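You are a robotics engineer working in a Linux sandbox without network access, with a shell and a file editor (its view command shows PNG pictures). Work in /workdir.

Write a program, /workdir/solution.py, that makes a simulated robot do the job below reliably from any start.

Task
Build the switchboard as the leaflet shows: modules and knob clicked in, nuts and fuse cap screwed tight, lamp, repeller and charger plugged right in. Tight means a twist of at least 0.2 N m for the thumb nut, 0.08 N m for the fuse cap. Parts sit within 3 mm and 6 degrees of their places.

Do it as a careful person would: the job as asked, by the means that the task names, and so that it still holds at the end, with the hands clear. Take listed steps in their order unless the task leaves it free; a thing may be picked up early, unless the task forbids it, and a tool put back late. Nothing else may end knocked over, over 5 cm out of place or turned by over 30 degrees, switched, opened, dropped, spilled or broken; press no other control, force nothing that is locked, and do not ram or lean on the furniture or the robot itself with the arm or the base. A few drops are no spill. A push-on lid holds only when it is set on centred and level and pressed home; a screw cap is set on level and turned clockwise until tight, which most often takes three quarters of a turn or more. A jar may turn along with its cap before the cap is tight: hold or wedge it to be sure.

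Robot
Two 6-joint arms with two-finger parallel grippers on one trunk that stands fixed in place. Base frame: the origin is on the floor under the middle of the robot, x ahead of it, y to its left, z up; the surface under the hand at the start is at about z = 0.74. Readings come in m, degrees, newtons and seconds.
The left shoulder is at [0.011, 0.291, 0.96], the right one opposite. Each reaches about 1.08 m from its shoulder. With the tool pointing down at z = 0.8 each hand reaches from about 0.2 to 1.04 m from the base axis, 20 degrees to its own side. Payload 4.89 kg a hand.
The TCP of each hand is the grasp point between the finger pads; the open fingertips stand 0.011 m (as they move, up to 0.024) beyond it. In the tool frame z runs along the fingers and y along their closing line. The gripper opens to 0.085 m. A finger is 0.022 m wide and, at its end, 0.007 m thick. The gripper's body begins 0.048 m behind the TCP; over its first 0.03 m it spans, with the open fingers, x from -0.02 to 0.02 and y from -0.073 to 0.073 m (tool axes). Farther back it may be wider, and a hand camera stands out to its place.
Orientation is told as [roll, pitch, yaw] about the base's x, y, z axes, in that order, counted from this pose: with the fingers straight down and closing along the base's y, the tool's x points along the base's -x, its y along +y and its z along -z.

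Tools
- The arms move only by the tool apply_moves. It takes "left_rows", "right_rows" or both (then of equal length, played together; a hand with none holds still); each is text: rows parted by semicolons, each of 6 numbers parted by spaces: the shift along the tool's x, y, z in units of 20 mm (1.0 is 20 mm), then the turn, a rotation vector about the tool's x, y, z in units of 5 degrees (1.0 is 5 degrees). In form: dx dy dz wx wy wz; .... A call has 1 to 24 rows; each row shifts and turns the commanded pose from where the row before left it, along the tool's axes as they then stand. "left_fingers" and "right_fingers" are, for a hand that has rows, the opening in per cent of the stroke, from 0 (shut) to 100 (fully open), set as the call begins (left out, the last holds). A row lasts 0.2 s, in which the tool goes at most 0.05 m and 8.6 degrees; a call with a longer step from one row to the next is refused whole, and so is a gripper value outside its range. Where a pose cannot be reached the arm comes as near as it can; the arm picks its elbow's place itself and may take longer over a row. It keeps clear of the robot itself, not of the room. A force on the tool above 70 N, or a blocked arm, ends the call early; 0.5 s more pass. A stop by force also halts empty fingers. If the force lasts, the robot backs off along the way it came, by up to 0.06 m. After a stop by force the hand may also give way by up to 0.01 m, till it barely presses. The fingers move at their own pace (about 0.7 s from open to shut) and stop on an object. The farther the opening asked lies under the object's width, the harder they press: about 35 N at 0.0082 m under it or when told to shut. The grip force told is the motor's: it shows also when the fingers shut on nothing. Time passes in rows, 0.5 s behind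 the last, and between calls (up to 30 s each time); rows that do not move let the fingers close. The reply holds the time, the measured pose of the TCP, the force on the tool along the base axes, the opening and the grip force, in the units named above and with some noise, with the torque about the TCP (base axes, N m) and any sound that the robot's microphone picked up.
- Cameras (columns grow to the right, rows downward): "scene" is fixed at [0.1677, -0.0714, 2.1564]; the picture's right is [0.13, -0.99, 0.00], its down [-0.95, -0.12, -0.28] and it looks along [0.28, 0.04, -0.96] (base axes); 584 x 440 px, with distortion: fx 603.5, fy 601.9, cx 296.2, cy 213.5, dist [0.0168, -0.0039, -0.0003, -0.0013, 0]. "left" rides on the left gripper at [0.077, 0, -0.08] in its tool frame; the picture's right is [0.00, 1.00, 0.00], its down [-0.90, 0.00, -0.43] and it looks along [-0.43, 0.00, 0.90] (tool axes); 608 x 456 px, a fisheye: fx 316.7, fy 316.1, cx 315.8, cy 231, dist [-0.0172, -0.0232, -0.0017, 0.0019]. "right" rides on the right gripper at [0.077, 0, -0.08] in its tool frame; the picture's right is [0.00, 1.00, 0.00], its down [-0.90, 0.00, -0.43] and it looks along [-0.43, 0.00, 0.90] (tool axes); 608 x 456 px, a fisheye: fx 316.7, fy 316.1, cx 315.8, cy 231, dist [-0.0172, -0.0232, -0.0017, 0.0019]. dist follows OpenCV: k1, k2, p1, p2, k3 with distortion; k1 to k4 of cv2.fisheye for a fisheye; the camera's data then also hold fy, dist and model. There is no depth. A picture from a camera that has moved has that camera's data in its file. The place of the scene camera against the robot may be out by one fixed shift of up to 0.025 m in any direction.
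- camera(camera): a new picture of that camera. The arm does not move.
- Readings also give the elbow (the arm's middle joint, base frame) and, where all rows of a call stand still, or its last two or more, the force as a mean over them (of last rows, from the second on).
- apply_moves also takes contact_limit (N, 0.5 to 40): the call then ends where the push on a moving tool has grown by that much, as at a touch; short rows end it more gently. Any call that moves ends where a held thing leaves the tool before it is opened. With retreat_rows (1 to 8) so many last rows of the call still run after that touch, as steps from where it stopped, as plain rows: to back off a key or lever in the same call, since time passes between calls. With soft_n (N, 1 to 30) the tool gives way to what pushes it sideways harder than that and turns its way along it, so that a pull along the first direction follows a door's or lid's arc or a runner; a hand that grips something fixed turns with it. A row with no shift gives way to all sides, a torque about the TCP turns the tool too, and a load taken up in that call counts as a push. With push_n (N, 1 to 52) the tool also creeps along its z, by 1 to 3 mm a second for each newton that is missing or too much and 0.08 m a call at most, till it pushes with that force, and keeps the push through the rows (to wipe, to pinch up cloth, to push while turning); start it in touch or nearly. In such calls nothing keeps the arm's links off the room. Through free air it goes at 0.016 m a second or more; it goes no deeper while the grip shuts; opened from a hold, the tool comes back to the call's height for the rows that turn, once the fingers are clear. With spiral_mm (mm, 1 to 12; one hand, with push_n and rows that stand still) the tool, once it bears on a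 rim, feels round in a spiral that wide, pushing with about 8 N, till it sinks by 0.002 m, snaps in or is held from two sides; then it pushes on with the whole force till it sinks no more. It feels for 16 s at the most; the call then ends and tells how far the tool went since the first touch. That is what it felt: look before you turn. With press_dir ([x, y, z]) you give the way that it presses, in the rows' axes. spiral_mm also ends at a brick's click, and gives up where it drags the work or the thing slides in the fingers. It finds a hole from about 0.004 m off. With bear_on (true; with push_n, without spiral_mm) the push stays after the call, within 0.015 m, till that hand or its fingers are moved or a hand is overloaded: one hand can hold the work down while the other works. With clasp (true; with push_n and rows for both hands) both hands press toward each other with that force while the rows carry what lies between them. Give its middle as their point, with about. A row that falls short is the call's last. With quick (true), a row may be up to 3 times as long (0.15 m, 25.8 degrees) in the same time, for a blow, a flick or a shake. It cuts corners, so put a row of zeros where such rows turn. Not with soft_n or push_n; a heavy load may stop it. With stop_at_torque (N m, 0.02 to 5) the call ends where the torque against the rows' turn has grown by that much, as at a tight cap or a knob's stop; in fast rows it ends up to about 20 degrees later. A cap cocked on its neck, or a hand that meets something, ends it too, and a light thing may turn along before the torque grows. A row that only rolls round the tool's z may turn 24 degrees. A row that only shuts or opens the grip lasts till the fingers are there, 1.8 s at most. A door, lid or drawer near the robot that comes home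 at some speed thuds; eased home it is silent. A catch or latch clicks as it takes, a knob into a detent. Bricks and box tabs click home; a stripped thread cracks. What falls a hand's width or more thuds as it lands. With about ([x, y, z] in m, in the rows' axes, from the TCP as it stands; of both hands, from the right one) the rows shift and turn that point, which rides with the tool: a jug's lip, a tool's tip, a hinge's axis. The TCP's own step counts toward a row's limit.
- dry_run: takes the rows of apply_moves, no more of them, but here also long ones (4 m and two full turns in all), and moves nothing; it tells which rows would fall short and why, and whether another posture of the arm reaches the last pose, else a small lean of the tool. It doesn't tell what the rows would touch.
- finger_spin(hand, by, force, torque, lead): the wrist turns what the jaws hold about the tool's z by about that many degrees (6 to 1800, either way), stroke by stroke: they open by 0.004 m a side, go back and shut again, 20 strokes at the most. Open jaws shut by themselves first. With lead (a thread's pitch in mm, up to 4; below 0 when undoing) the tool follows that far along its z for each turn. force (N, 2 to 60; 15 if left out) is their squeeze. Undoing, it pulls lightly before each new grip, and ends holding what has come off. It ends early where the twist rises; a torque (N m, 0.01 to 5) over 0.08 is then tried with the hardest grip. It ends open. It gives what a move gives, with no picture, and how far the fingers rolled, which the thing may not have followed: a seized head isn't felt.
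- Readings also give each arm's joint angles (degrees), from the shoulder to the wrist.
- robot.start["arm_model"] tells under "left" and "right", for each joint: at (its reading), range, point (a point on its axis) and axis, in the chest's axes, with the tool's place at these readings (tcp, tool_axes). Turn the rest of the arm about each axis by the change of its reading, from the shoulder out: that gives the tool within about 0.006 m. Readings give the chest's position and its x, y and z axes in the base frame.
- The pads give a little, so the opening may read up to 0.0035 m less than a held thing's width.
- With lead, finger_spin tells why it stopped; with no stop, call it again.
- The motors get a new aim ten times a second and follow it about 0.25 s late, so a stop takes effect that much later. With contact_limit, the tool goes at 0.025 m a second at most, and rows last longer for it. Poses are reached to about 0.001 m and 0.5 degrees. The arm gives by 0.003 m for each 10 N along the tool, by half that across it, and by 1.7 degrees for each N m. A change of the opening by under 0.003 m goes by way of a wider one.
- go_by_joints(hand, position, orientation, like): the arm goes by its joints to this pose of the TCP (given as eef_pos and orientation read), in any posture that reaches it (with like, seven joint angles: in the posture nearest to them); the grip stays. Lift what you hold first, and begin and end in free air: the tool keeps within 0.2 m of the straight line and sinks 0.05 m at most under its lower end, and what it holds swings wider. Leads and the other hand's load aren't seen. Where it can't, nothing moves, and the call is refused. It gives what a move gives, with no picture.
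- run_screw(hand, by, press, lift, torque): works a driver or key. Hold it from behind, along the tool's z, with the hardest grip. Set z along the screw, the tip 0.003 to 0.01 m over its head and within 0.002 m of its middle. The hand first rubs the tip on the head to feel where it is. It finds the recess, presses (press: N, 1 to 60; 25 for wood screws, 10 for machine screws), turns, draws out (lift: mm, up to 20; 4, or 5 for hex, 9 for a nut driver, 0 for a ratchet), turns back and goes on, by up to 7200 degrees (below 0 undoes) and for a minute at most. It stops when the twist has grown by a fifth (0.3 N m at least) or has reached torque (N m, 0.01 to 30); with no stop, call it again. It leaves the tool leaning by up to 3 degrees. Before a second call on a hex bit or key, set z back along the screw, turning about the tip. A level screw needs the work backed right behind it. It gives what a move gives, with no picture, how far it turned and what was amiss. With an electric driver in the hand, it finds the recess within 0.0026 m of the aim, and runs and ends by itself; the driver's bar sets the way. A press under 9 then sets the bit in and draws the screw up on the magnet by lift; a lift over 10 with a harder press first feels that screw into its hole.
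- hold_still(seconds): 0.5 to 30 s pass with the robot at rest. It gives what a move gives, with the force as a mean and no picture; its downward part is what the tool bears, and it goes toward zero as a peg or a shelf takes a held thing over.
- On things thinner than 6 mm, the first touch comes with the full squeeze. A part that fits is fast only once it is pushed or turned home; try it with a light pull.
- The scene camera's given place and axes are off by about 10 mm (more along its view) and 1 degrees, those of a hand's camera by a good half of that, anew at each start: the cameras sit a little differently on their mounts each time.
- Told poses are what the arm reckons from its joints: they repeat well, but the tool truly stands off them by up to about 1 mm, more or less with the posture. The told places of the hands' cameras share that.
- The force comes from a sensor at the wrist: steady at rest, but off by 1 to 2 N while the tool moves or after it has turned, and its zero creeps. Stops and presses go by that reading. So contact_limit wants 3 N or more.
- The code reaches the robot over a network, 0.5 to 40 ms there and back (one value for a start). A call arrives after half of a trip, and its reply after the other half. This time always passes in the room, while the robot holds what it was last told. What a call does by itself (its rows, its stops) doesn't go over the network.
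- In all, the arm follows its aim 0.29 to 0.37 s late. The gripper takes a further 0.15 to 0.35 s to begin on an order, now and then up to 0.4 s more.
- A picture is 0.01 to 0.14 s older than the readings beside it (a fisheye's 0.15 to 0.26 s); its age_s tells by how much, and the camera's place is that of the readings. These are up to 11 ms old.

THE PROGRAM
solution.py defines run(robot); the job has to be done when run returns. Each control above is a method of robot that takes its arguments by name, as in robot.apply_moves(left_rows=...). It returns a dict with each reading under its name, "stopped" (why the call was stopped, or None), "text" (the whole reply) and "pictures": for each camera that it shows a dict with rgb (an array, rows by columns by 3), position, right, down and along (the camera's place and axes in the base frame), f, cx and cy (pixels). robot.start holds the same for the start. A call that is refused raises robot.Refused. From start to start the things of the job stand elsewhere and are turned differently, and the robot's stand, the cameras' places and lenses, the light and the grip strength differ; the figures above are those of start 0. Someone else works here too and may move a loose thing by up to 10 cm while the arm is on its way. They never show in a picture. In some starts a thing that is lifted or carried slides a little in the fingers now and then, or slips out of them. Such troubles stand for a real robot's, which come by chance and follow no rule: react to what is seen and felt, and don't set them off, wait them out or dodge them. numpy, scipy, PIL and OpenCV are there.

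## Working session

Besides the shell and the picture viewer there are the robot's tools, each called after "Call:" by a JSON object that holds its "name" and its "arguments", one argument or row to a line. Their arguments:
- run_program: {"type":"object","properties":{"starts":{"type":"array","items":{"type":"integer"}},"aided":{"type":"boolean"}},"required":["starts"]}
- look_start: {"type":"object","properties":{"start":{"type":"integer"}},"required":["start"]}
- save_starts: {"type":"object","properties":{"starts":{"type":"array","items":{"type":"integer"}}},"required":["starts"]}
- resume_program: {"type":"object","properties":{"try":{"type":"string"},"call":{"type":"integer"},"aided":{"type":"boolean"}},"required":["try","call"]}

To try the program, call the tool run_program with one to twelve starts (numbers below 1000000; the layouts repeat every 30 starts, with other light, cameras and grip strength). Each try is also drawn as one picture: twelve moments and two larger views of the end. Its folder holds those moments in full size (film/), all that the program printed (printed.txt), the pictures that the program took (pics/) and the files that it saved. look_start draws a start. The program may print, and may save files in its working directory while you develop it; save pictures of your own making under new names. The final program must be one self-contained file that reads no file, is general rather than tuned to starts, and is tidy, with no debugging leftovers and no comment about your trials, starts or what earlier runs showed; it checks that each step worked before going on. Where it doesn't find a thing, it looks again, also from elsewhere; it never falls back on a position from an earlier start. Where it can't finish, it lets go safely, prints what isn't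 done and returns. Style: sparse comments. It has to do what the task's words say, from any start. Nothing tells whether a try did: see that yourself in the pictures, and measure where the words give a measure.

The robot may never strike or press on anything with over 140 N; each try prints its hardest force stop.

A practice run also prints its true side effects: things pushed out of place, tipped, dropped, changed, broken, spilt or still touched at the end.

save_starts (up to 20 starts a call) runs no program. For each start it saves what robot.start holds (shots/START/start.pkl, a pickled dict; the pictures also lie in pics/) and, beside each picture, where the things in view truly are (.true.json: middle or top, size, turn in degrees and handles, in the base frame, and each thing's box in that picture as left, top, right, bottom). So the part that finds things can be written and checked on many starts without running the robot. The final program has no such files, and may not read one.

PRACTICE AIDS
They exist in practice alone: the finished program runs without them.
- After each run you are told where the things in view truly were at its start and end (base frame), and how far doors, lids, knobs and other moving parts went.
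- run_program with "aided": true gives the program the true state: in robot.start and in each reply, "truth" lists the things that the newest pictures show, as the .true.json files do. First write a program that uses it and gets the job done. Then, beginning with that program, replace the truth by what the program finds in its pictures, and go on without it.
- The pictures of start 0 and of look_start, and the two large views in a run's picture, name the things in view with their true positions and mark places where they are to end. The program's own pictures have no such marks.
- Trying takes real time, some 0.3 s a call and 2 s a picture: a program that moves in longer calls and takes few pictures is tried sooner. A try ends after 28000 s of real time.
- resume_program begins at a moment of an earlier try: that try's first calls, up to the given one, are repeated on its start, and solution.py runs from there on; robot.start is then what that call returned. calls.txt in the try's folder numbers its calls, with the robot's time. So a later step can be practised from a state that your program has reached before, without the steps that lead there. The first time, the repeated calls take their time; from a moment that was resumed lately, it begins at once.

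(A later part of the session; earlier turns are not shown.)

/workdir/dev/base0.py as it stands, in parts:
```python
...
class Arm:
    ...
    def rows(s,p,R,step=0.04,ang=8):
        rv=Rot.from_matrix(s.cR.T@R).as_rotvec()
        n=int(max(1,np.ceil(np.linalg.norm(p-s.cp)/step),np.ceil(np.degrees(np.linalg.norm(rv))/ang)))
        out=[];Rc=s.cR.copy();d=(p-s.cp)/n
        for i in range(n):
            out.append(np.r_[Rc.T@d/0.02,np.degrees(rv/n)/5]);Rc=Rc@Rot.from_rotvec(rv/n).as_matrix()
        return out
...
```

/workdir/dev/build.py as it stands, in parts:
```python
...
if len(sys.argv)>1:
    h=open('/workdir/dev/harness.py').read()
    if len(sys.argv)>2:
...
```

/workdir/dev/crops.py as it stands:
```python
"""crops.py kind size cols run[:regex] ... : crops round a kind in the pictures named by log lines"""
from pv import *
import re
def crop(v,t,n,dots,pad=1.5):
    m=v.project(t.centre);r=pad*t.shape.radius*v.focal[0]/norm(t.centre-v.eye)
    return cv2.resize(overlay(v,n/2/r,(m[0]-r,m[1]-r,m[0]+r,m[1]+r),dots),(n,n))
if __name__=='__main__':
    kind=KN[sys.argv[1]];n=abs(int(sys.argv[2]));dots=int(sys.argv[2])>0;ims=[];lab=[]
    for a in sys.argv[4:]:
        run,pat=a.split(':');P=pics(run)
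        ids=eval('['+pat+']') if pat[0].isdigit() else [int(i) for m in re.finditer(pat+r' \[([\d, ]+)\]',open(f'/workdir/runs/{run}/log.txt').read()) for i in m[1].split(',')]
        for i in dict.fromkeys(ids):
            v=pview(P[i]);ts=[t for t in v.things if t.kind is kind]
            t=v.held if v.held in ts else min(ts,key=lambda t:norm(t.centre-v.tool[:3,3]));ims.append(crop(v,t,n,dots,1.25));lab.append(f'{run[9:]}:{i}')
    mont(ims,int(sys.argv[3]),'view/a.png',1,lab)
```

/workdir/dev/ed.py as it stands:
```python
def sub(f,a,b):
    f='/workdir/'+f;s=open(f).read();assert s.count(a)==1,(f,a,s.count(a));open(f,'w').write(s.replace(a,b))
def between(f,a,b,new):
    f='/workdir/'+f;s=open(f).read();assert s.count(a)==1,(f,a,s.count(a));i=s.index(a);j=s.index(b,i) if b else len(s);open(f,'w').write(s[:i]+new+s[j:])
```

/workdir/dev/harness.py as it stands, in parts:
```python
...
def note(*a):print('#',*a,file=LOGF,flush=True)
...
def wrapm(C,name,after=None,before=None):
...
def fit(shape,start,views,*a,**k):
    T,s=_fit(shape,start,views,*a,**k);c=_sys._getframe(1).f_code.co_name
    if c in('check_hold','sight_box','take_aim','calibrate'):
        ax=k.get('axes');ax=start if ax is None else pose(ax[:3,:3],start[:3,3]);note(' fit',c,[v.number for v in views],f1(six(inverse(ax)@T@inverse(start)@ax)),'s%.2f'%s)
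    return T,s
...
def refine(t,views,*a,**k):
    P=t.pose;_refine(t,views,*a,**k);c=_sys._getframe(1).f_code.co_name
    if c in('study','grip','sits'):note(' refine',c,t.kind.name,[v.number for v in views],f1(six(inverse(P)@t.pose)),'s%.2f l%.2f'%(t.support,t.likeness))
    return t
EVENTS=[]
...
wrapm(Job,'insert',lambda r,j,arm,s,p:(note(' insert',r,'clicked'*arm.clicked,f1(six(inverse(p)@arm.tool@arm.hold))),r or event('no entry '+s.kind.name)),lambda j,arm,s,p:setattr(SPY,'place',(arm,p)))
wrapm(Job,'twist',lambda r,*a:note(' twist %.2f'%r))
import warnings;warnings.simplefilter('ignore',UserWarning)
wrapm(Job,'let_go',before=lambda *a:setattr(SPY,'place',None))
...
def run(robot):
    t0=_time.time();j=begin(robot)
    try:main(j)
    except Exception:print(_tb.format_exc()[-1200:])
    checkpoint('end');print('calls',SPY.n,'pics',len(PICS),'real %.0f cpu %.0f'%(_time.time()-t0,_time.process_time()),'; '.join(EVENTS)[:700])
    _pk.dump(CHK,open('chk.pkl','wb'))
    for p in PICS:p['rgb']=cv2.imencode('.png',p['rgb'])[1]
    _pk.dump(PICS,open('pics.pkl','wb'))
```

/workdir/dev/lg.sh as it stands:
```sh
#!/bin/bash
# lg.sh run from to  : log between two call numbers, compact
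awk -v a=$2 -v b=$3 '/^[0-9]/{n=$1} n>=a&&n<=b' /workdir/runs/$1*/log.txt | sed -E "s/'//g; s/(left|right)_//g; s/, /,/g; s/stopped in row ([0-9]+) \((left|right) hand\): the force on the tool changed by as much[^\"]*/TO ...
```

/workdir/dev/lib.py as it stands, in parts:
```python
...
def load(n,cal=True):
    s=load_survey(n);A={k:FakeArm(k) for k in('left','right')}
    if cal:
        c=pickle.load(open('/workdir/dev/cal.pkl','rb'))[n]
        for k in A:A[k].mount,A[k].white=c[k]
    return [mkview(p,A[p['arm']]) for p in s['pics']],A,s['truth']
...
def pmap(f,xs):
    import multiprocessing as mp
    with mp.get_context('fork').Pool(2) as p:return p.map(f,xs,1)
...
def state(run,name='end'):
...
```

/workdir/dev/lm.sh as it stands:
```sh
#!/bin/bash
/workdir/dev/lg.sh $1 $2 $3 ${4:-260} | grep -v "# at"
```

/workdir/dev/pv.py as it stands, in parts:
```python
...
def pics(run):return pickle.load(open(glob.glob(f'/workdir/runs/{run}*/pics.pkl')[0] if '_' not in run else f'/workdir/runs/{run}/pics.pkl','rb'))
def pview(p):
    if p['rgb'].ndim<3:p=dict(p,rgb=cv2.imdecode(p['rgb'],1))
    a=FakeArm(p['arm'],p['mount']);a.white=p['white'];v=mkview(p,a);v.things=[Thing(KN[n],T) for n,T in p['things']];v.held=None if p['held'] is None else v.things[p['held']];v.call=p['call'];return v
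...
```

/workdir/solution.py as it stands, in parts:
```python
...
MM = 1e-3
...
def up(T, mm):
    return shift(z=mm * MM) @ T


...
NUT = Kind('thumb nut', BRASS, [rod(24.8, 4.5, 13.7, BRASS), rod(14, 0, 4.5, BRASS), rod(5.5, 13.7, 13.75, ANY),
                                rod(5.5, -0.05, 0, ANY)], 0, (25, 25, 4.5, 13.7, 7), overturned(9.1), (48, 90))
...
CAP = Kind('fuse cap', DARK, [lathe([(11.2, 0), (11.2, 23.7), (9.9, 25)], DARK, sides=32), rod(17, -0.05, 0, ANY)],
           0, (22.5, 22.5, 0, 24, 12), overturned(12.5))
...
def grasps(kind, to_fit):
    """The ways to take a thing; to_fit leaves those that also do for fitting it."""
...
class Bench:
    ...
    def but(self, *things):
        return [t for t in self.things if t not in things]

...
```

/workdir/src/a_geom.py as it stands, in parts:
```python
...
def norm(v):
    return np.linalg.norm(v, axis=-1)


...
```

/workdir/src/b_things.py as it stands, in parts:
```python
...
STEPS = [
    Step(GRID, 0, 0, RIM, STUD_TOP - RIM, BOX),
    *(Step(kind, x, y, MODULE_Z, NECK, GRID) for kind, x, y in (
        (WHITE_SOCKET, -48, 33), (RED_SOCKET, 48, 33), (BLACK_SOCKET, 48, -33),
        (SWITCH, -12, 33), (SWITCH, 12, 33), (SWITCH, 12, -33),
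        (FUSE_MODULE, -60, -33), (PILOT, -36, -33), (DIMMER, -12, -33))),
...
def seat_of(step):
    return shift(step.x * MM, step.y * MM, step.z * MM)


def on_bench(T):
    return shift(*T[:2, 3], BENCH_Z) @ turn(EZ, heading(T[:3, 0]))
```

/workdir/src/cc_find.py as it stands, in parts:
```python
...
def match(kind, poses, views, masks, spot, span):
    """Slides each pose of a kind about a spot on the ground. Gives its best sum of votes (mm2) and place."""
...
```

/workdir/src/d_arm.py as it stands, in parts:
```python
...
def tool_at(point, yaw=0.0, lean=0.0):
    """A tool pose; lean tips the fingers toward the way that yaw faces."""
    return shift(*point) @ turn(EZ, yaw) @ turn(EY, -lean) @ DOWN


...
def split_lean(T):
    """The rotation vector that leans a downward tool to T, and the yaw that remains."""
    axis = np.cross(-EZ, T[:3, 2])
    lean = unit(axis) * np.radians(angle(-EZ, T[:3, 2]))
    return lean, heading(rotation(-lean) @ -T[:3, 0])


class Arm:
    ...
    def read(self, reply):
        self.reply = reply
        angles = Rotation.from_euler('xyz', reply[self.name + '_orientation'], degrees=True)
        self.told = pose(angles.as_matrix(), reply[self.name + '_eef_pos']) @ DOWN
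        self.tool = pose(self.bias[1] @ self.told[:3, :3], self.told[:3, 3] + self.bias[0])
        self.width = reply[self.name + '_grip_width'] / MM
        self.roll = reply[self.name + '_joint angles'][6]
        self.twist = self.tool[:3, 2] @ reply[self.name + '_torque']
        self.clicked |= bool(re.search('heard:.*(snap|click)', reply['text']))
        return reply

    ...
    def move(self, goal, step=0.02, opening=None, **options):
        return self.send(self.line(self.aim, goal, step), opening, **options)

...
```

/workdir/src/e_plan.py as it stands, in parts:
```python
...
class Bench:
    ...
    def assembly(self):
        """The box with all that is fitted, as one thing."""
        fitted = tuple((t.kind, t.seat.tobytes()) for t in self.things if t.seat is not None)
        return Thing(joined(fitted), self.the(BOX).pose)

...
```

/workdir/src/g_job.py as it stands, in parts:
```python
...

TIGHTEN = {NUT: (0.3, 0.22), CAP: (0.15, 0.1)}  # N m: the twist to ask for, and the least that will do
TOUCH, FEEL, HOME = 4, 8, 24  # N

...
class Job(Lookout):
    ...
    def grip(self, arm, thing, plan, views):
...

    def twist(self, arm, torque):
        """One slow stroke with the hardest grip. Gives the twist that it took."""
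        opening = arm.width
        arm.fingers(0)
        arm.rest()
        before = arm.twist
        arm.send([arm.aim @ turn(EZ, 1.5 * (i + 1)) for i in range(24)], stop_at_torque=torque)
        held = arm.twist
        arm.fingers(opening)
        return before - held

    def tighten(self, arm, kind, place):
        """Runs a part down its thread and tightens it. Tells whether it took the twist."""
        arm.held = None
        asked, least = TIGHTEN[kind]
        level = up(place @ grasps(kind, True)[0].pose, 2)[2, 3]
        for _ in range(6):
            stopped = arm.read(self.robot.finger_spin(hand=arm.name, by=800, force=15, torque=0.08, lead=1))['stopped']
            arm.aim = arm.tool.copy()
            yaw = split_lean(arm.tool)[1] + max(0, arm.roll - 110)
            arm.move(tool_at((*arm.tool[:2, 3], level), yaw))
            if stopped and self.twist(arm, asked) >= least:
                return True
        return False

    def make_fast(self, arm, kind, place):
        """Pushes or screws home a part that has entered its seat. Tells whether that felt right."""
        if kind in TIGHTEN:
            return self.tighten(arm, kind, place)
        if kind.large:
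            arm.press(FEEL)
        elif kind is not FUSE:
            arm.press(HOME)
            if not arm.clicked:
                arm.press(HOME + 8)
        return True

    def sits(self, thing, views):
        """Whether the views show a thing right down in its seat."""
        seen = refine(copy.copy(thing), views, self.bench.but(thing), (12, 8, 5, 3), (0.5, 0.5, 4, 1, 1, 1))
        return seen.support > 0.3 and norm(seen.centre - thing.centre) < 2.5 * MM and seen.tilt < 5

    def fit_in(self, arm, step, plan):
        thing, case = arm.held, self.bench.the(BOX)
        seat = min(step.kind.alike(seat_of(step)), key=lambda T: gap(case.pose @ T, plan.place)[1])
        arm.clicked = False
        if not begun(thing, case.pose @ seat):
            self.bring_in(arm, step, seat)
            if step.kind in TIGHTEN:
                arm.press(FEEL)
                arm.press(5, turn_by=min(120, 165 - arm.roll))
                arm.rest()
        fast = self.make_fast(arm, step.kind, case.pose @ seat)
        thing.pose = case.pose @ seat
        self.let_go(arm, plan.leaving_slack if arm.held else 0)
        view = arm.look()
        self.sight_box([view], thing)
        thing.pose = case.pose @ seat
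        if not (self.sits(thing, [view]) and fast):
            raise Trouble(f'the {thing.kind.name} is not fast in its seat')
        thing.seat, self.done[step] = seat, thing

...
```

```bash
cd /workdir && cat > dev/t10.py <<'E'
import re,sys
for run in sys.argv[1:]:
    prev=None;out=[]
    for l in open(f'runs/{run}/log.txt'):
        m=re.search(r' o\[([^]]*)\]',l)
        if l.startswith('# STEP') and out and out[-1][0]!='|':out.append('|'+l[7:9])
        if not m:continue
        y=float(m[1].split(',')[2])
        if 'stop_at_torque' in l:out.append('%.0f%s'%((prev-y)%360,'' if 'grew' in l else '!'))
        if 'finger_spin' in l:out.append('s'+re.search(r'rolled: (\d+)',l)[1]+('' if 'asked' in l else '?' if 'stopped' in l else '-')+('H' if 'heard' in l else ''))
        prev=y
    print(run,' '.join(out[:90]))
E
python dev/t10.py 025_start5 025_start25 | cut -c1-500; dev/lm.sh 025_start16 212 219 200; for s in 5 16 0; do grep -h "sight_box" runs/025_start$s/log.txt | awk '{printf "%s ",$7}'; echo; done; dev/lm.sh 025_start0 152 153
```

```text
025_start5 s800- s800- s422 21 s0 3 s0 2 s0 4 |11 s0 20 s0 2 s0 2 s0 3 s0 2 s0 1 |11 s0 1 s0 30 s0 0 s0 2 s0 1 s0 1 |11 s0 0 s0 1 s0 1 s0 2 s0 1 s0 1 |11 s0 11 s0 1 s0 1 s0 1 s0 1 s0 2 |11 s0 1 s0 1 s0 1 s0 1 s0 2 s0 0 |11 s0 2 s0 3 s0 1 s0 1 s0 2 s0 1 |11 s0
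025_start25 s800- s800- s422 35 s0 34 s0 32 s0 33 |11 s0 14 s0 36! s0 36! s0 23 s0 32 s0 36! |11 s1 35 s0 31 s0 36! s0 36! s0 22 s0 36! |12 s800- s800- s448 22 s0 35! |13 s800- s152 5 s1 4 s1 3 s1 3 s1 3 |15 s1 5 s1 4 s1 4 s1 3 s1 13 s1 3 |15 s1 7 s1 2 s0 4 s1 3 s0 6 s1 4 |15 s1 8 s1 4 s1 3 s1 4
212 t409 r {soft_n: 30,rows: 3} p[628.2 8.6 851.7] o[0.2,-0.5,95.7] F[-0.1,0.2,-0.6] M[-0.03,-0.01,0.01] w46.1 g41.5 
213 t411 r {contact_limit: 4,rows: 11} p[628.5 9. 843.9] o[0.3,-0.5,95.7] F[-0.5,0.3,-0.1] M[-0.04,0.01,-0.02] w46.1 g41.4 ["TOUCH5"]
214 t424 r {push_n: 8,spiral_mm: 4,rows: 5} p[627. 8.8 824.1] o[-0.1,-0.6,95.7] F[-0.1,0.5,-1.2] M[-0.02,0.05,-0.03] w46.1 g41.1 [went: [-0.0011,-0.0004,-0.0067],heard: snap,stopped in row 5 (right ha
# insert True clicked -0.6 -0.7 -0.5 0.5 0.2 0.2
215 t426 r {push_n: 24,rows: 5} p[628.4 8.4 823.4] o[-0.1,-0.6,95.6] F[-5.7,-3.2,24.9] M[-0.18,0.31,-0.02] w46.1 g41.2 
216 t428 r {fingers: 61.08,rows: 3} p[628.3 8.4 823.5] o[-0.1,-0.6,95.6] F[0.0,0.3,-0.2] M[-0.06,0.02,-0.01] w51.6 g0.1 
217 t428 r {soft_n: 30,rows: 1} p[628.3 8.4 823.4] o[-0.1,-0.6,95.6] F[-0.1,0.0,0.0] M[-0.01,-0.01,0.01] w51.6 g0.0 
218 t431 r {rows: 7} p[628.8 8.4 878.5] o[-0.1,-0.6,95.6] F[0.0,0.0,-0.6] M[0.01,-0.01,-0.02] w51.6 g0.0 
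219 pic 55
# fit sight_box [55] 1.3 -0.1 0.3 -0.0 -0.0 -0.1 s0.74
# refine sits fuse module [55] -1.5 0.4 -3.2 0.1 0.2 0.3 s0.75 l0.87
# EVENT does not sit fuse module
# EVENT TROUBLE the fuse module is not fast in its seat
1.3 1.0 -2.4 0.2 -0.2 0.3 -0.0 -0.5 0.2 0.9 -1.0 0.4 -0.1 0.4 -0.1 -0.9 -0.2 0.2 -0.0 0.2 2.0 0.5 -3.1 0.7 -0.3 0.0 0.0 -0.1 0.3 -0.4 0.2 
1.2 1.1 -1.7 0.9 -0.8 0.3 -0.3 0.5 -0.7 0.9 -0.7 0.6 -0.7 0.5 -0.4 0.3 0.2 -0.1 -0.1 0.2 -0.5 -0.1 -0.5 0.8 0.4 0.7 -0.8 -0.4 -0.1 0.9 -0.6 -0.2 -0.1 0.1 -0.2 
0.6 0.3 -1.3 -0.6 0.9 -0.1 0.0 0.2 -0.4 0.2 -0.2 -0.8 1.5 -0.5 0.7 -0.7 0.2 -0.3 0.1 0.5 1.0 0.1 -1.2 0.2 -0.5 0.9 -1.0 0.1 -0.5 0.6 0.4 
152 t290 r {fingers: 100.0,rows: 18} p[ 652.8 -429.6 846.4] o[0.1,-16.4,-123.2] F[-0.7,-1.0,-0.3] M[0.15,-0.07,0.03] w84.8 g0.0 
153 pic 42
# refine study switch [41,42] -0.3 0.3 -1.9 -0.5 -0.0 0.5 s0.65 l0.64
# study switch 636.7 -455.9 738.9 0.0 0.0 165.7
# plan None
# plan (cost 1.03 lean 20 w23 slack 6/3,-0.0 -4.8 40.5 180.0 -20.0 90.0,430.1 -296.2 740.0 0.0 0.0 90.0)
# EVENT detour switch
```

```bash
cd /workdir && cat > dev/t9.py <<'E'
from pv import *
import re
def one(run):
    P=pics(run);L=open(f'runs/{run}/log.txt').read();S=pickle.load(open(f'runs/{run}/chk.pkl','rb'));step=0;rows=[]
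    for l in L.split('\n'):
        if l.startswith('# STEP'):step=int(l.split()[2])
        m=re.match(r'#  fit take_aim \[(\d+)\]',l)
        if m and 1<=step!=10:
            v=pview(P[int(m[1])]);j=state(run,f's{step}');w=j.bench.assembly();r=[]
            for sp in(1,.15,.07,.01):
                T,s=fit(w.shape,on_bench(w.pose),[v],(3,3,sp,.01,.01,1),(12,8,5,3),[v.held]);r.append(T)
            rows.append((step,r))
    out=[]
    for k in range(4):
        M=np.median([r[k] for s,r in rows if s<10],0)
        e=np.array([((r[k]-M)@seat_of(STEPS[s]))[:2,3]*1e3 for s,r in rows if s<10]);out.append('%.2f/%.2f z%.1f'%(np.sqrt((e**2).sum(1).mean()),norm(e).max(),(M[2,3]-.74)*1e3))
    print(run,out,[round(float(r[0][2,3]-.74)*1e3,1) for s,r in rows])
pmap(one,['024_start3','024_start4','024_start6','024_start11','024_start25','025_start5','025_start16','025_start0','025_start12'])
E
python dev/t9.py
```

```text
024_start4 ['0.57/1.15 z0.5', '0.57/1.15 z0.5', '0.56/1.15 z0.4', '0.58/1.30 z0.0'] [0.4, 0.8, 0.6, 0.5, 0.5, 0.5, 0.2, 0.3, 0.8, 0.8, 1.1, 0.3, 0.5, 0.4]
024_start3 ['0.51/0.92 z-0.1', '0.52/0.93 z-0.1', '0.53/0.94 z-0.0', '0.59/0.97 z-0.0'] [-0.1, 0.1, -0.3, 0.2, -0.1, -0.4, -0.1, 0.5, 0.7, -0.2, 0.2, 0.5, 0.2, -0.1]
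024_start6 ['1.02/2.15 z0.3', '1.02/2.14 z0.3', '1.01/2.12 z0.2', '0.96/1.98 z0.0'] [0.2, 0.3, 0.3, 0.1, 0.1, 0.9, 0.8, 1.0, 0.7, 0.5, 0.4, 0.5, 0.5]
024_start11 ['0.67/0.97 z0.0', '0.68/0.98 z0.0', '0.69/0.98 z0.0', '0.71/1.02 z0.0'] [-0.3, 0.1, 0.0, -0.4, 0.1, -0.3, 0.0, 0.2, 0.3, -0.0, 0.0, -0.2, -0.1]
025_start5 ['0.73/1.15 z-0.1', '0.74/1.16 z-0.1', '0.74/1.16 z-0.1', '0.78/1.19 z-0.0'] [-0.1, -0.1, 0.2, -0.1, -0.3, 0.2, 0.5, -0.6, -0.5, -0.9]
024_start25 ['0.62/1.04 z-0.1', '0.62/1.03 z-0.1', '0.62/1.02 z-0.1', '0.61/1.03 z-0.0'] [-0.1, -0.2, -0.3, -0.2, -0.5, -0.1, 0.1, 0.3, 0.0, 0.6, -0.5, 0.1, -0.1]
025_start16 ['0.81/1.22 z0.7', '0.81/1.24 z0.7', '0.81/1.26 z0.6', '0.85/1.58 z0.1'] [0.6, 0.7, 0.7, 0.4, 0.7, 0.8, 0.9, 1.0, 0.5, 1.5]
025_start0 ['0.60/1.34 z-0.2', '0.59/1.34 z-0.2', '0.59/1.32 z-0.1', '0.58/1.29 z-0.0'] [-0.4, -0.1, -0.2, -0.4, -0.4, 0.3, 0.6, 0.1, -0.2, 0.2]
025_start12 ['0.63/1.20 z0.3', '0.64/1.20 z0.2', '0.64/1.20 z0.2', '0.66/1.17 z0.0'] [0.5, 0.3, 0.3, 0.0, 0.3, -0.3, 0.4, -0.1, 0.4, 0.5]
```

```bash
cd /workdir && PYTHONPATH=dev python - <<'E'
from ed import *
between('src/g_job.py',"    def twist(","    def make_fast(",'''    def tighten(self, arm, kind, place):
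        """Runs a part down its thread and tightens it. Tells whether it took the twist."""
        def spin(by, force, torque):
            stopped = arm.read(self.robot.finger_spin(hand=arm.name, by=by, force=force, torque=torque, lead=1))['stopped']
            arm.aim = arm.tool.copy()
            arm.move(tool_at((*arm.tool[:2, 3], level), split_lean(arm.tool)[1]))
            slipped = re.search(r'about ([\\d.]+) N m', stopped or '')
            return float(slipped[1]) if slipped else torque * ('torque asked' in (stopped or ''))

        arm.held = None
        squeeze, ample, least = TIGHTEN[kind]
        level = up(place @ grasps(kind, True)[0].pose, 2)[2, 3]
        for _ in range(5):
            if spin(800, 15, 0.08) and any(spin(45, squeeze, torque) >= least for torque in (ample, least)):
                return True
        return False

''')
between('src/g_job.py',"TIGHTEN = {","TOUCH, FEEL","# The squeeze (N), the twist to ask for and the least that will do (N m).\nTIGHTEN = {NUT: (40, 0.32, 0.23), CAP: (22, 0.16, 0.11)}\n")
between('src/g_job.py',"        seen = refine(copy.copy(thing), views","    def fit_in",'''        seen = refine(copy.copy(thing), views, self.bench.but(thing), (12, 8, 5, 3), (0.05, 0.05, 1, 1, 1, 1))
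        off = (seen.centre - thing.centre) / MM
        return seen.support > 0.3 and off[2] < 2.2 and norm(off) < 4 and seen.tilt < 5

''')
sub('src/d_arm.py',"        self.twist = self.tool[:3, 2] @ reply[self.name + '_torque']\n","")
sub('dev/harness.py',"wrapm(Job,'twist',lambda r,*a:note(' twist %.2f'%r))\n","""_co=Job.attempt
def _att(j,arm,s,N=collections.Counter()):
    N[s]+=1
    if len(EVENTS)>2 and len({e.split(':')[1] for e in EVENTS[-3:]})==1 and 'TROUBLE' in EVENTS[-1]:raise RuntimeError('same trouble thrice')
    return _co(j,arm,s)
Job.attempt=_att
""")
sub('dev/harness.py',"print(_tb.format_exc()[-1200:])","print(_tb.format_exc()[-900:] if 'thrice' not in _tb.format_exc()[-40:] else 'thrice')")
E
python dev/build.py dev/e0.py && python -c "import ast;ast.parse(open('solution.py').read())"
```

```text
(no output)
```

Call:
{"name": "run_program", "arguments": {
  "starts": [25,0,12,16]
}}

```text
start 25: the program ran to its end; ended at 1446 s after 517 calls; force stops 0; side effects: none; picture: runs/026_start25/film.png
truly, at the start (base frame, m): surface box middle [0.635, 0.039, 0.777], turned 148.0 degrees; module grid middle [0.575, 0.313, 0.756], turned 180.0 degrees; cover plate middle [0.768, 0.349, 0.772], turned -87.0 degrees; cartridge fuse middle [0.529, -0.42, 0.752], turned 59.0 degrees; socket module middle [0.717, -0.171, 0.764], turned -106.0 degrees; switch module middle [0.653, -0.155, 0.766], turned -90.0 degrees; switch module middle [0.625, -0.194, 0.766], turned -88.0 degrees; socket module middle [0.738, -0.245, 0.764], turned -90.0 degrees; fuse module middle [0.653, -0.243, 0.77], turned -90.0 degrees; pilot module middle [0.653, -0.287, 0.765], turned -90.0 degrees; dimmer module middle [0.653, -0.331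, 0.771], turned -90.0 degrees; switch module middle [0.628, -0.386, 0.766], turned -12.0 degrees; socket module middle [0.738, -0.32, 0.764], turned -90.0 degrees; thumb nut middle [0.509, -0.218, 0.747], turned 125.0 degrees; thumb nut middle [0.573, -0.225, 0.755], turned -90.0 degrees; fuse cap middle [0.547, -0.334, 0.76], turned 8.0 degrees
truly, at the end (base frame, m): surface box middle [0.636, 0.035, 0.777], turned 148.0 degrees; module grid middle [0.635, 0.036, 0.792], turned 148.0 degrees; cover plate middle [0.635, 0.036, 0.81], turned 148.0 degrees; cartridge fuse middle [0.704, 0.032, 0.823], turned 119.0 degrees; socket module middle [0.659, -0.018, 0.794], turned -32.0 degrees; switch module middle [0.608, 0.014, 0.795], turned 148.0 degrees; switch module middle [0.628, 0.002, 0.795], turned 148.0 degrees; socket module middle [0.577, 0.033, 0.794], turned -32.0 degrees; fuse module middle [0.703, 0.032, 0.8], turned 150.0 degrees; pilot module middle [0.683, 0.045, 0.794], turned -32.0 degrees; dimmer module middle [0.663, 0.057, 0.8], turned -31.0 degrees; switch module middle [0.643, 0.07, 0.795], turned -32.0 degrees; socket module middle [0.612, 0.089, 0.794], turned -31.0 degrees; thumb nut middle [0.559, 0.083, 0.812], turned 103.0 degrees; thumb nut middle [0.712, -0.013, 0.812], turned -110.0 degrees; fuse cap middle [0.703, 0.032, 0.827], turned 98.0 degrees
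The switchboard is built.
calls 517 pics 118 real 1460 cpu 53 107:TROUBLE the black socket has moved; 114:gone black socket; 118:review 738.8 -318.0 765.6 -> 22 things

start 0: the program ran to its end; ended at 1661 s after 634 calls; force stops 0; side effects: none; picture: runs/026_start0/film.png
truly, at the start (base frame, m): surface box middle [0.463, 0.035, 0.777], turned 125.0 degrees; module grid middle [0.498, 0.312, 0.756], turned 24.0 degrees; cover plate middle [0.703, 0.383, 0.772], turned -80.0 degrees; cartridge fuse middle [0.574, -0.447, 0.752], turned -96.0 degrees; socket module middle [0.688, -0.17, 0.764], turned -90.0 degrees; switch module middle [0.603, -0.155, 0.766], turned -90.0 degrees; switch module middle [0.603, -0.199, 0.766], turned -90.0 degrees; socket module middle [0.688, -0.245, 0.764], turned -90.0 degrees; fuse module middle [0.603, -0.243, 0.77], turned -90.0 degrees; pilot module middle [0.603, -0.287, 0.765], turned -90.0 degrees; dimmer module middle [0.603, -0.331, 0.771], turned -90.0 degrees; switch module middle [0.637, -0.455, 0.758], turned -14.0 degrees; socket module middle [0.688, -0.32, 0.764], turned -90.0 degrees; thumb nut middle [0.523, -0.165, 0.755], turned -90.0 degrees; thumb nut middle [0.457, -0.199, 0.747], turned -157.0 degrees; fuse cap middle [0.511, -0.342, 0.76], turned 31.0 degrees
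truly, at the end (base frame, m): surface box middle [0.462, 0.036, 0.777], turned 125.0 degrees; module grid middle [0.461, 0.035, 0.792], turned 125.0 degrees; cover plate middle [0.462, 0.035, 0.81], turned -55.0 degrees; cartridge fuse middle [0.523, 0.006, 0.823], turned -2.0 degrees; socket module middle [0.462, -0.023, 0.794], turned -55.0 degrees; switch module middle [0.481, 0.064, 0.795], turned -55.0 degrees; switch module middle [0.442, 0.007, 0.796], turned 126.0 degrees; socket module middle [0.407, 0.055, 0.794], turned -55.0 degrees; fuse module middle [0.523, 0.006, 0.8], turned 126.0 degrees; pilot module middle [0.51, 0.026, 0.794], turned -55.0 degrees; dimmer module middle [0.495, 0.045, 0.8], turned -55.0 degrees; switch module middle [0.428, 0.026, 0.795], turned 125.0 degrees; socket module middle [0.461, 0.094, 0.794], turned -55.0 degrees; thumb nut middle [0.514, -0.038, 0.812], turned -141.0 degrees; thumb nut middle [0.41, 0.109, 0.812], turned 176.0 degrees; fuse cap middle [0.523, 0.006, 0.827], turned 67.0 degrees
The switchboard is built.
calls 634 pics 146 real 1544 cpu 74 150:does not sit switch; 150:TROUBLE the switch is not fast in its seat; 172:detour switch; 314:TROUBLE the cover slipped out; 321:review 524.5 121.4 896.0 -> 22 things; 325:review 704.7 383.4 761.8 -> 22 things; 392:TROUBLE the thumb nut slipped out; 399:review 442.8 -108.0 861.8 -> 22 things; 403:review 456.4 -199.3 740.0 -> 22 things; 513:TROUBLE the charger has moved; 520:gone charger; 524:review 728.4 -303.5 757.8 -> 22 things; 552:detour repeller; 603:TROUBLE the lamp has slid too far in the fingers

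start 12: the program ran to its end; ended at 1507 s after 571 calls; force stops 0; side effects: none; picture: runs/026_start12/film.png
truly, at the start (base frame, m): surface box middle [0.681, -0.079, 0.777], turned -83.0 degrees; module grid middle [0.392, 0.0, 0.747], turned -85.0 degrees; cover plate middle [0.678, 0.236, 0.772], turned -91.0 degrees; cartridge fuse middle [0.539, -0.498, 0.76], turned 38.0 degrees; socket module middle [0.688, -0.27, 0.764], turned -90.0 degrees; switch module middle [0.603, -0.255, 0.766], turned -90.0 degrees; switch module middle [0.603, -0.299, 0.766], turned -90.0 degrees; socket module middle [0.688, -0.345, 0.764], turned -90.0 degrees; fuse module middle [0.603, -0.343, 0.77], turned -90.0 degrees; pilot module middle [0.622, -0.395, 0.765], turned 132.0 degrees; dimmer module middle [0.573, -0.46, 0.771], turned 80.0 degrees; switch module middle [0.442, -0.552, 0.758], turned 24.0 degrees; socket module middle [0.688, -0.42, 0.764], turned -90.0 degrees; thumb nut middle [0.535, -0.273, 0.755], turned -59.0 degrees; thumb nut middle [0.441, -0.26, 0.747], turned 175.0 degrees; fuse cap middle [0.426, -0.331, 0.752], turned -176.0 degrees
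truly, at the end (base frame, m): surface box middle [0.679, -0.078, 0.777], turned -83.0 degrees; module grid middle [0.679, -0.078, 0.792], turned -83.0 degrees; cover plate middle [0.679, -0.077, 0.81], turned -83.0 degrees; socket module middle [0.706, -0.026, 0.794], turned -83.0 degrees; switch module middle [0.648, -0.094, 0.795], turned -83.0 degrees; switch module middle [0.711, -0.062, 0.795], turned 97.0 degrees; socket module middle [0.718, -0.122, 0.794], turned -83.0 degrees; fuse module middle [0.639, -0.023, 0.799], turned -82.0 degrees; pilot module middle [0.642, -0.046, 0.794], turned -83.0 degrees; dimmer module middle [0.645, -0.07, 0.8], turned -82.0 degrees; switch module middle [0.714, -0.086, 0.795], turned 97.0 degrees; socket module middle [0.652, -0.13, 0.794], turned -82.0 degrees; thumb nut middle [0.669, 0.011, 0.812], turned -107.0 degrees; thumb nut middle [0.69, -0.167, 0.812], turned 125.0 degrees; fuse cap middle [0.639, -0.022, 0.827], turned 161.0 degrees; dimmer knob middle [0.645, -0.07, 0.821], turned -135.0 degrees
The switchboard is built.
calls 571 pics 128 real 1438 cpu 62 180:TROUBLE the fingers missed the switch; 187:gone switch; 191:review 603.1 -254.1 770.2 -> 22 things; 388:TROUBLE the fuse lies askew in the fingers; 418:detour knob; 485:detour charger

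start 16: the program ran to its end; ended at 1152 s after 433 calls; force stops 0; side effects: none; picture: runs/026_start16/film.png
truly, at the start (base frame, m): surface box middle [0.665, -0.047, 0.777], turned -84.0 degrees; module grid middle [0.44, 0.31, 0.752], turned 100.0 degrees; cover plate middle [0.785, 0.266, 0.758], turned -177.0 degrees; cartridge fuse middle [0.481, -0.564, 0.752], turned 177.0 degrees; socket module middle [0.688, -0.27, 0.764], turned -90.0 degrees; switch module middle [0.601, -0.235, 0.766], turned 111.0 degrees; switch module middle [0.575, -0.302, 0.766], turned -86.0 degrees; socket module middle [0.688, -0.345, 0.764], turned -90.0 degrees; fuse module middle [0.603, -0.343, 0.77], turned -90.0 degrees; pilot module middle [0.603, -0.387, 0.765], turned -90.0 degrees; dimmer module middle [0.603, -0.431, 0.771], turned -90.0 degrees; switch module middle [0.533, -0.557, 0.758], turned 132.0 degrees; socket module middle [0.688, -0.42, 0.764], turned -90.0 degrees; thumb nut middle [0.41, -0.26, 0.747], turned -114.0 degrees; thumb nut middle [0.49, -0.347, 0.755], turned -97.0 degrees; fuse cap middle [0.456, -0.406, 0.751], turned -91.0 degrees
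truly, at the end (base frame, m): surface box middle [0.665, -0.047, 0.777], turned -84.0 degrees; module grid middle [0.665, -0.047, 0.792], turned -84.0 degrees; cover plate middle [0.664, -0.047, 0.81], turned 96.0 degrees; cartridge fuse middle [0.626, 0.01, 0.822], turned -58.0 degrees; socket module middle [0.693, 0.004, 0.794], turned -84.0 degrees; switch module middle [0.698, -0.055, 0.795], turned -84.0 degrees; switch module middle [0.633, -0.062, 0.795], turned 96.0 degrees; socket module middle [0.702, -0.091, 0.794], turned -84.0 degrees; fuse module middle [0.627, 0.01, 0.799], turned 95.0 degrees; pilot module middle [0.629, -0.014, 0.794], turned 96.0 degrees; dimmer module middle [0.631, -0.038, 0.8], turned 96.0 degrees; switch module middle [0.697, -0.031, 0.795], turned -85.0 degrees; socket module middle [0.636, -0.098, 0.794], turned -84.0 degrees; thumb nut middle [0.673, -0.137, 0.812], turned -166.0 degrees; thumb nut middle [0.656, 0.042, 0.812], turned -85.0 degrees; fuse cap middle [0.457, -0.403, 0.751], turned -94.0 degrees
thrice
calls 433 pics 96 real 1080 cpu 47 402:detour fuse cap; 414:TROUBLE the arm fell short; 425:TROUBLE the arm fell short; 430:TROUBLE the arm fell short
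```

```bash
cd /workdir && git init -q 2>/dev/null; mkdir -p bak && cp -r src bak/src026; ls runs/026_start0/film | tr '\n' ' '; for s in 25 0 12; do echo == $s; awk '/STEP 16/{f=1} f' runs/026_start$s/log.txt | grep -E "STEP|plan \(|insert|push_n|contact_limit': 4|sits" | sed -E "s/'//g; s/(left|right)_//g; s/, /,/g; s/stopped in row ([0-9]+) \((left|right) hand\): the force on the tool changed by as much[^\"]*/TOUCH\1/; s/; the commanded pose is now the measured one/;RESET/; s/press_dir: \[[^]]*\],//; s/ +/ /g; s/ M\[[^]]*\]//; s/the (left|right) tool went since the first touch/went/; s/ slack.*//" | cut -c1-190; done
```

```text
00_0s.png 01_40s.png 02_105s.png 03_150s.png 04_215s.png 05_314s.png 06_497s.png 07_697s.png 08_940s.png 09_1152s.png 10_1443s.png 11_1661s.png == 25
# STEP 16 charger
# plan (cost 2.65 lean 50 w38
463 t1332 r {contact_limit: 4,rows: 9} p[603.3 76.3 855.9] o[-0.2,49.8,-122.1] F[0.5,0.1,-3.3] w38.1 g21.2 ["TOUCH7"]
464 t1339 r {push_n: 8,spiral_mm: 4,rows: 5} p[603.2 75.9 846.4] o[-0.1,51.1,-121.7] F[-0.5,-0.3,-0.4] w38.1 g20.7 [went: [-0.0001,0.0004,-0.0056],heard: snap,stopped in row 5 (right hand): 
# insert True clicked -0.0 -1.1 -1.0 -0.9 -0.1 0.5
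465 t1341 r {push_n: 24,rows: 5} p[603.1 75.9 843.8] o[0.2,52.3,-121.3] F[-1.1,0.5,21.5] w38.1 g20.8 
# refine sits charger [107] -0.3 0.1 -3.3 0.3 1.3 0.4 s0.75 l0.82
# STEP 17 repeller
# plan (cost 0.01 lean 0 w42
487 t1379 r {contact_limit: 4,rows: 9} p[576.7 32.5 847.3] o[0.0,0.0,58.1] F[0.4,0.7,-2.7] w42.0 g21.2 ["TOUCH6"]
488 t1387 r {push_n: 8,spiral_mm: 4,rows: 5} p[576.5 33.1 838.8] o[-0.4,0.5,57.8] F[0.4,0.2,0.8] w42.0 g21.2 [went: [-0.0006,0.0007,-0.0045],heard: snap,stopped in row 5 (right hand): it san
# insert True clicked 0.4 -1.0 1.2 0.6 0.4 -0.4
489 t1389 r {push_n: 24,rows: 5} p[576.7 33.2 835.9] o[-0.4,0.3,57.8] F[-4.5,-3.4,20.4] w42.0 g20.8 
# refine sits repeller [112] -0.1 0.2 0.0 0.8 0.6 -0.3 s0.85 l0.83
# STEP 18 lamp
# plan (cost 0.02 lean 0 w40
510 t1422 r {contact_limit: 4,rows: 9} p[658.5 -18.3 848.1] o[-0.3,0.7,57.9] F[-0.2,0.0,-1.6] w39.9 g21.0 ["TOUCH6"]
511 t1436 r {push_n: 8,spiral_mm: 4,rows: 5} p[658.3 -17.9 838.6] o[0.1,1.0,57.1] F[0.2,-0.4,0.1] w39.9 g20.9 [went: [-0.0001,0.0001,-0.0056],heard: snap,stopped in row 5 (right hand): it sa
# insert True clicked 0.2 -0.6 1.4 0.3 -0.2 -0.9
512 t1437 r {push_n: 24,rows: 5} p[658.6 -17.8 834.5] o[0.0,1.0,57.1] F[-4.2,-2.5,20.4] w40.5 g21.2 
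# refine sits lamp [117] -0.3 -0.4 0.4 -1.1 0.6 0.3 s0.67 l0.86
== 0
# STEP 16 charger
# plan (cost 2.75 lean 60 w38
# STEP 16 charger
# plan (cost 2.26 lean 50 w38
542 t1454 r {contact_limit: 4,rows: 9} p[473.3 102.1 855.6] o[-0.3,51.2,35.1] F[0.0,0.1,-1.2] w38.1 g34.2 ["TOUCH6"]
543 t1464 r {push_n: 8,spiral_mm: 4,rows: 5} p[473.5 102.7 845.6] o[-0.4,51.9,34.9] F[0.1,-0.5,0.4] w38.1 g33.9 [went: [0.0001,0.0004,-0.0054],heard: snap,stopped in row 5 (right hand): it s
# insert True clicked -0.1 -0.3 -0.3 -0.7 -0.0 -0.2
544 t1465 r {push_n: 24,rows: 5} p[473.6 102.9 844.5] o[-0.6,52.3,34.8] F[-1.3,-1.2,23.9] w38.1 g34.5 
# refine sits charger [128] -0.1 -0.3 1.3 -1.4 0.7 -0.1 s0.73 l0.79
# STEP 17 repeller
# plan (cost 1.12 lean 100 w40
# STEP 17 repeller
# plan (cost 2.34 lean 40 w40
582 t1544 r {contact_limit: 4,rows: 9} p[401.3 62.9 852.4] o[0.1,-40.0,-54.6] F[-1.0,-0.2,-1.6] w40.0 g34.4 ["TOUCH4"]
583 t1554 r {push_n: 8,spiral_mm: 4,rows: 5} p[401.1 62.2 837.9] o[0.4,-40.4,-54.7] F[1.1,0.3,0.3] w40.0 g35.1 [went: [-0.0001,-0.0004,-0.0052],heard: snap,stopped in row 5 (right hand): it 
# insert True clicked 0.4 -0.4 1.5 0.3 -0.3 0.0
584 t1556 r {push_n: 24,rows: 5} p[401.3 62.5 836.6] o[0.2,-40.7,-54.6] F[-1.9,-6.4,24.1] w40.0 g34.9 
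# refine sits repeller [136] 0.3 -0.0 0.1 0.1 -1.6 -0.1 s0.81 l0.80
# STEP 18 lamp
# plan (cost 3.02 lean 60 w34
# STEP 18 lamp
# plan (cost 2.61 lean 50 w34
627 t1637 r {contact_limit: 4,rows: 9} p[471.2 -36.2 843.7] o[0.3,50.1,-54.4] F[0.0,0.1,-2.6] w34.0 g35.0 ["TOUCH6"]
628 t1649 r {push_n: 8,spiral_mm: 4,rows: 5} p[472. -37. 835.1] o[-1.4,50.9,-57.0] F[-0.5,-0.5,0.4] w34.0 g35.3 [went: [0.0007,-0.0003,-0.0044],stopped in row 5 (right hand): it sank and bea
# insert True -0.1 0.1 1.8 0.9 -0.5 -1.3
629 t1651 r {push_n: 24,rows: 5} p[472.4 -37.1 833.1] o[-1.0,51.6,-56.6] F[-5.1,-1.8,23.0] w34.0 g35.0 [heard: snap]
# refine sits lamp [145] 1.6 0.2 0.4 0.6 -5.0 0.7 s0.60 l0.88
== 12
# STEP 16 charger
# plan (cost 1.10 lean 90 w61
# STEP 16 charger
# plan (cost 2.34 lean 50 w38
515 t1392 r {contact_limit: 4,rows: 9} p[ 636.3 -131.6 862.7] o[-0.1,-50.1,7.4] F[0.2,0.4,0.7] w38.0 g37.3 ["TOUCH5"]
516 t1396 r {push_n: 8,spiral_mm: 4,rows: 5} p[ 637.8 -131.8 850. ] o[0.7,-51.2,7.5] F[0.8,-0.3,1.9] w38.0 g37.4 [went: [0.0018,-0.0001,-0.0125],stopped in row 5 (right hand): it sank and be
# insert True 0.4 -2.2 4.4 -1.4 -0.4 0.7
517 t1398 r {push_n: 24,rows: 5} p[ 637.3 -131.6 845.1] o[0.7,-52.1,7.5] F[-0.5,-1.1,22.2] w38.0 g37.5 [heard: snap]
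# refine sits charger [117] 0.2 0.2 0.4 0.7 -0.6 0.6 s0.65 l0.87
# STEP 17 repeller
# plan (cost 2.54 lean 60 w40
540 t1442 r {contact_limit: 4,rows: 9} p[ 719.2 -130.7 842.4] o[-0.8,60.3,-83.9] F[-0.3,0.5,-3.0] w39.9 g38.2 ["TOUCH7"]
541 t1448 r {push_n: 8,spiral_mm: 4,rows: 5} p[ 719.1 -130.9 836. ] o[-0.8,60.5,-83.6] F[-0.7,0.4,0.5] w39.9 g38.2 [went: [0.0,0.0001,-0.0028],stopped in row 5 (right hand): it sank and bear
# insert True 0.1 0.9 3.1 0.3 -0.4 -0.1
542 t1450 r {push_n: 24,rows: 5} p[ 719.1 -130.9 831.9] o[-0.4,60.7,-83.3] F[-6.7,1.4,23.0] w39.9 g37.3 [heard: snap]
# refine sits repeller [122] -0.1 -0.1 0.5 -1.2 0.3 -0.0 s0.87 l0.82
# STEP 18 lamp
# plan (cost 0.00 lean 0 w40
564 t1487 r {contact_limit: 4,rows: 9} p[706.3 -26.6 847.2] o[0.4,0.8,6.9] F[1.4,-0.7,-3.5] w39.9 g38.1 ["TOUCH6"]
565 t1496 r {push_n: 8,spiral_mm: 4,rows: 5} p[706.5 -26.8 838.8] o[0.2,1.2,6.7] F[0.6,-0.4,0.4] w39.9 g37.8 [went: [0.0003,-0.0003,-0.0052],heard: snap,stopped in row 5 (right hand): it san
# insert True clicked -0.2 0.1 1.5 0.7 -0.1 -0.4
566 t1498 r {push_n: 24,rows: 5} p[706.3 -26.5 837.8] o[0.1,1.1,6.7] F[-6.3,-3.1,23.5] w39.9 g37.6 
# refine sits lamp [127] 0.4 -0.0 0.0 -0.2 -1.4 0.4 s0.54 l0.84
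```

View /workdir/runs/026_start0/film.png

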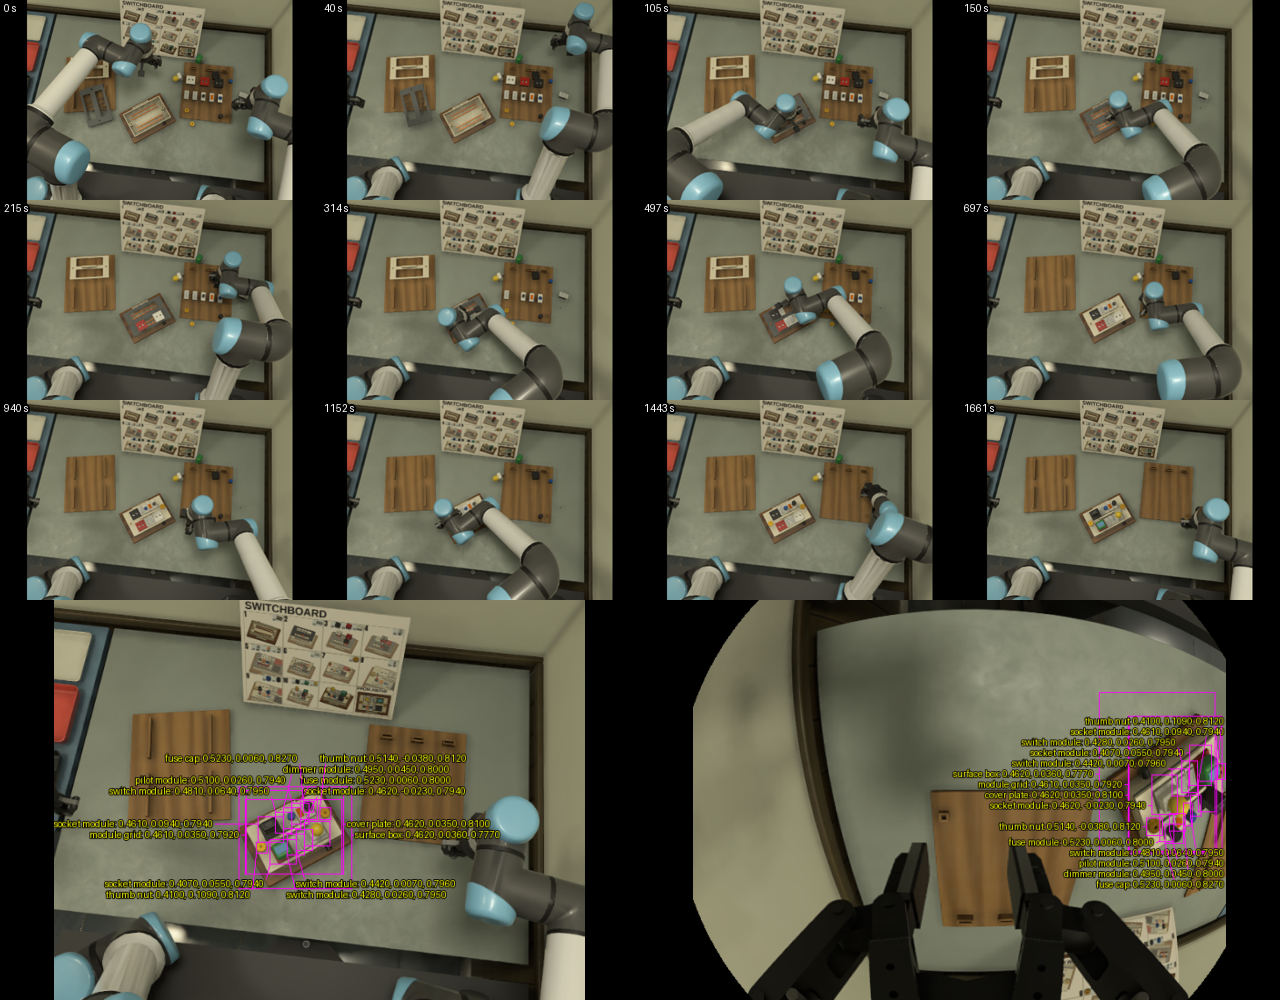

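```bash
cd /workdir && dev/lm.sh 026_start0 142 150 200 | grep "^#"; dev/lm.sh 026_start0 594 603 200 | grep -E "^#"; dev/lm.sh 026_start12 175 180 140; dev/lm.sh 026_start12 378 388 200 | grep "^#"; dev/lm.sh 026_start16 402 403 400;  dev/lm.sh 026_start16 412 414 600
```

```text
# insert True -0.5 2.1 -2.5 -0.1 -0.8 0.4
# fit sight_box [40] 1.6 -0.9 0.2 0.1 -0.0 -0.0 s0.72
# refine sits switch [40] 0.3 -0.8 3.6 -2.7 -0.8 -0.6 s0.71 l0.82
# EVENT does not sit switch
# EVENT TROUBLE the switch is not fast in its seat
# refine grip lamp [139] -0.4 0.3 -1.7 -0.6 -1.1 0.6 s0.65 l0.74
# refine grip lamp [137,138,139,139] -0.4 0.3 -0.9 -0.3 -0.8 0.6 s0.68 l0.80
# fit check_hold [140] 0.4 -0.3 -0.0 -0.0 -0.0 -0.0 s0.13
# fit check_hold [140] -0.1 0.0 1.6 -0.0 0.0 0.0 s0.14
# fit check_hold [140] 4.3 0.1 1.4 0.0 -9.3 -0.0 s0.62
# fit sight_box [140] 0.6 0.0 0.1 0.0 -0.0 0.1 s0.70
# fit take_aim [140] 0.0 -0.4 -0.0 0.0 0.0 -0.0 s0.72
# EVENT TROUBLE the lamp has slid too far in the fingers
175 pic 48
# refine grip switch [48] 0.3 -0.4 -0.5 -0.9 0.6 -0.3 s0.75 l0.88
# refine grip switch [46,47,48,48] 0.1 -0.1 -0.3 -0.4 0.6 -0.1 s0.69 l0.84
176 t337 r {soft_n: 30,rows: 1} p[ 604. -253.8 829.3] o[-0.3,0.2,89.7] F[-0.1,-0.6,-0.2] M[0.08,-0.02,0.0] w58.5 g0.1 
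177 t338 r {soft_n: 30,rows: 3} p[ 603.4 -255.6 821. ] o[-0.1,-0.3,89.7] F[-0.6,-0.1,0.9] M[0.03,-0.08,0.01] w58.5 g0.1 
178 t339 r {soft_n: 30,rows: 2} p[ 603.2 -254.3 821.2] o[0.4,-0.1,89.7] F[0.9,0.0,0.1] M[0.01,0.1,-0.01] w58.5 g0.1 
179 t341 r {contact_limit: 6,rows: 2} p[ 603.4 -254.2 793.8] o[-0.2,0.2,89.7] F[-0.7,-0.6,0.2] M[0.05,-0.1,0.02] w58.5 g0.0 
180 t343 r {fingers: 0.0,rows: 3} p[ 603.5 -254.3 793.8] o[-0.2,0.2,89.7] F[-0.2,-0.3,-0.2] M[0.01,-0.02,0.03] w0.0 g30.4 
# EVENT TROUBLE the fingers missed the switch
# refine study fuse [88,89] -0.0 1.7 5.7 -0.6 0.8 -0.8 s0.76 l0.60
# study fuse 539.4 -498.3 747.2 -0.0 0.0 -0.0
# plan (cost 0.03 lean 0 w6.3 slack 6/3,0.0 0.0 40.3 -180.0 0.0 -165.0,639.0 -22.2 810.2 -0.1 0.1 7.1)
# refine grip fuse [90] -0.0 0.0 0.2 -0.4 0.5 -1.7 s0.65 l0.73
# refine grip fuse [88,89,90,90] -0.4 -0.0 0.7 -0.2 0.7 2.1 s0.72 l0.68
# fit check_hold [91] 0.0 -0.0 0.0 -0.0 0.0 -0.0 s0.00
# fit check_hold [91] 0.0 0.0 -0.0 0.0 -0.0 0.0 s0.00
# fit check_hold [91] 0.0 -0.0 0.0 -0.0 0.0 -0.0 s0.00
# EVENT TROUBLE the fuse lies askew in the fingers
402 pic 94
# study fuse cap 468.8 -405.4 748.5 -0.0 -84.0 -0.3
# plan None
# plan (cost 2.72 lean 60 w24.5 slack 6/3,19.4 2.7 23.2 -173.0 -60.0 180.0,610.2 -335.9 748.0 0.0 0.0 60.0)
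# EVENT detour fuse cap
403 t1120 r {fingers: 42.79,rows: 8} p[ 447.6 -402.2 806.1] o[-6.7,-23.7,-0.2] F[-0.2,-0.3,-0.2] M[0.1,0.02,0.03] w36.7 g0.1 
412 t1130 r {rows: 1} p[ 445.1 -402.5 790.1] o[-7.1,-29.8,-0.1] F[0.0,-0.3,-1.0] M[-0.01,-0.07,0.0] w22.8 g41.7 
413 t1130 r {rows: 24} p[ 445.1 -402.5 790.1] o[-7.1,-29.8,-0.1] F[0.3,-0.3,-1.0] M[-0.01,-0.03,0.0] w22.8 g41.9 
414 t1131 r {rows: 1} p[ 445.1 -402.5 790.1] o[-7.1,-29.8,-0.1] F[0.3,-0.2,-0.9] M[-0.01,-0.02,-0.01] w22.8 g41.6 
# EVENT TROUBLE the arm fell short
```

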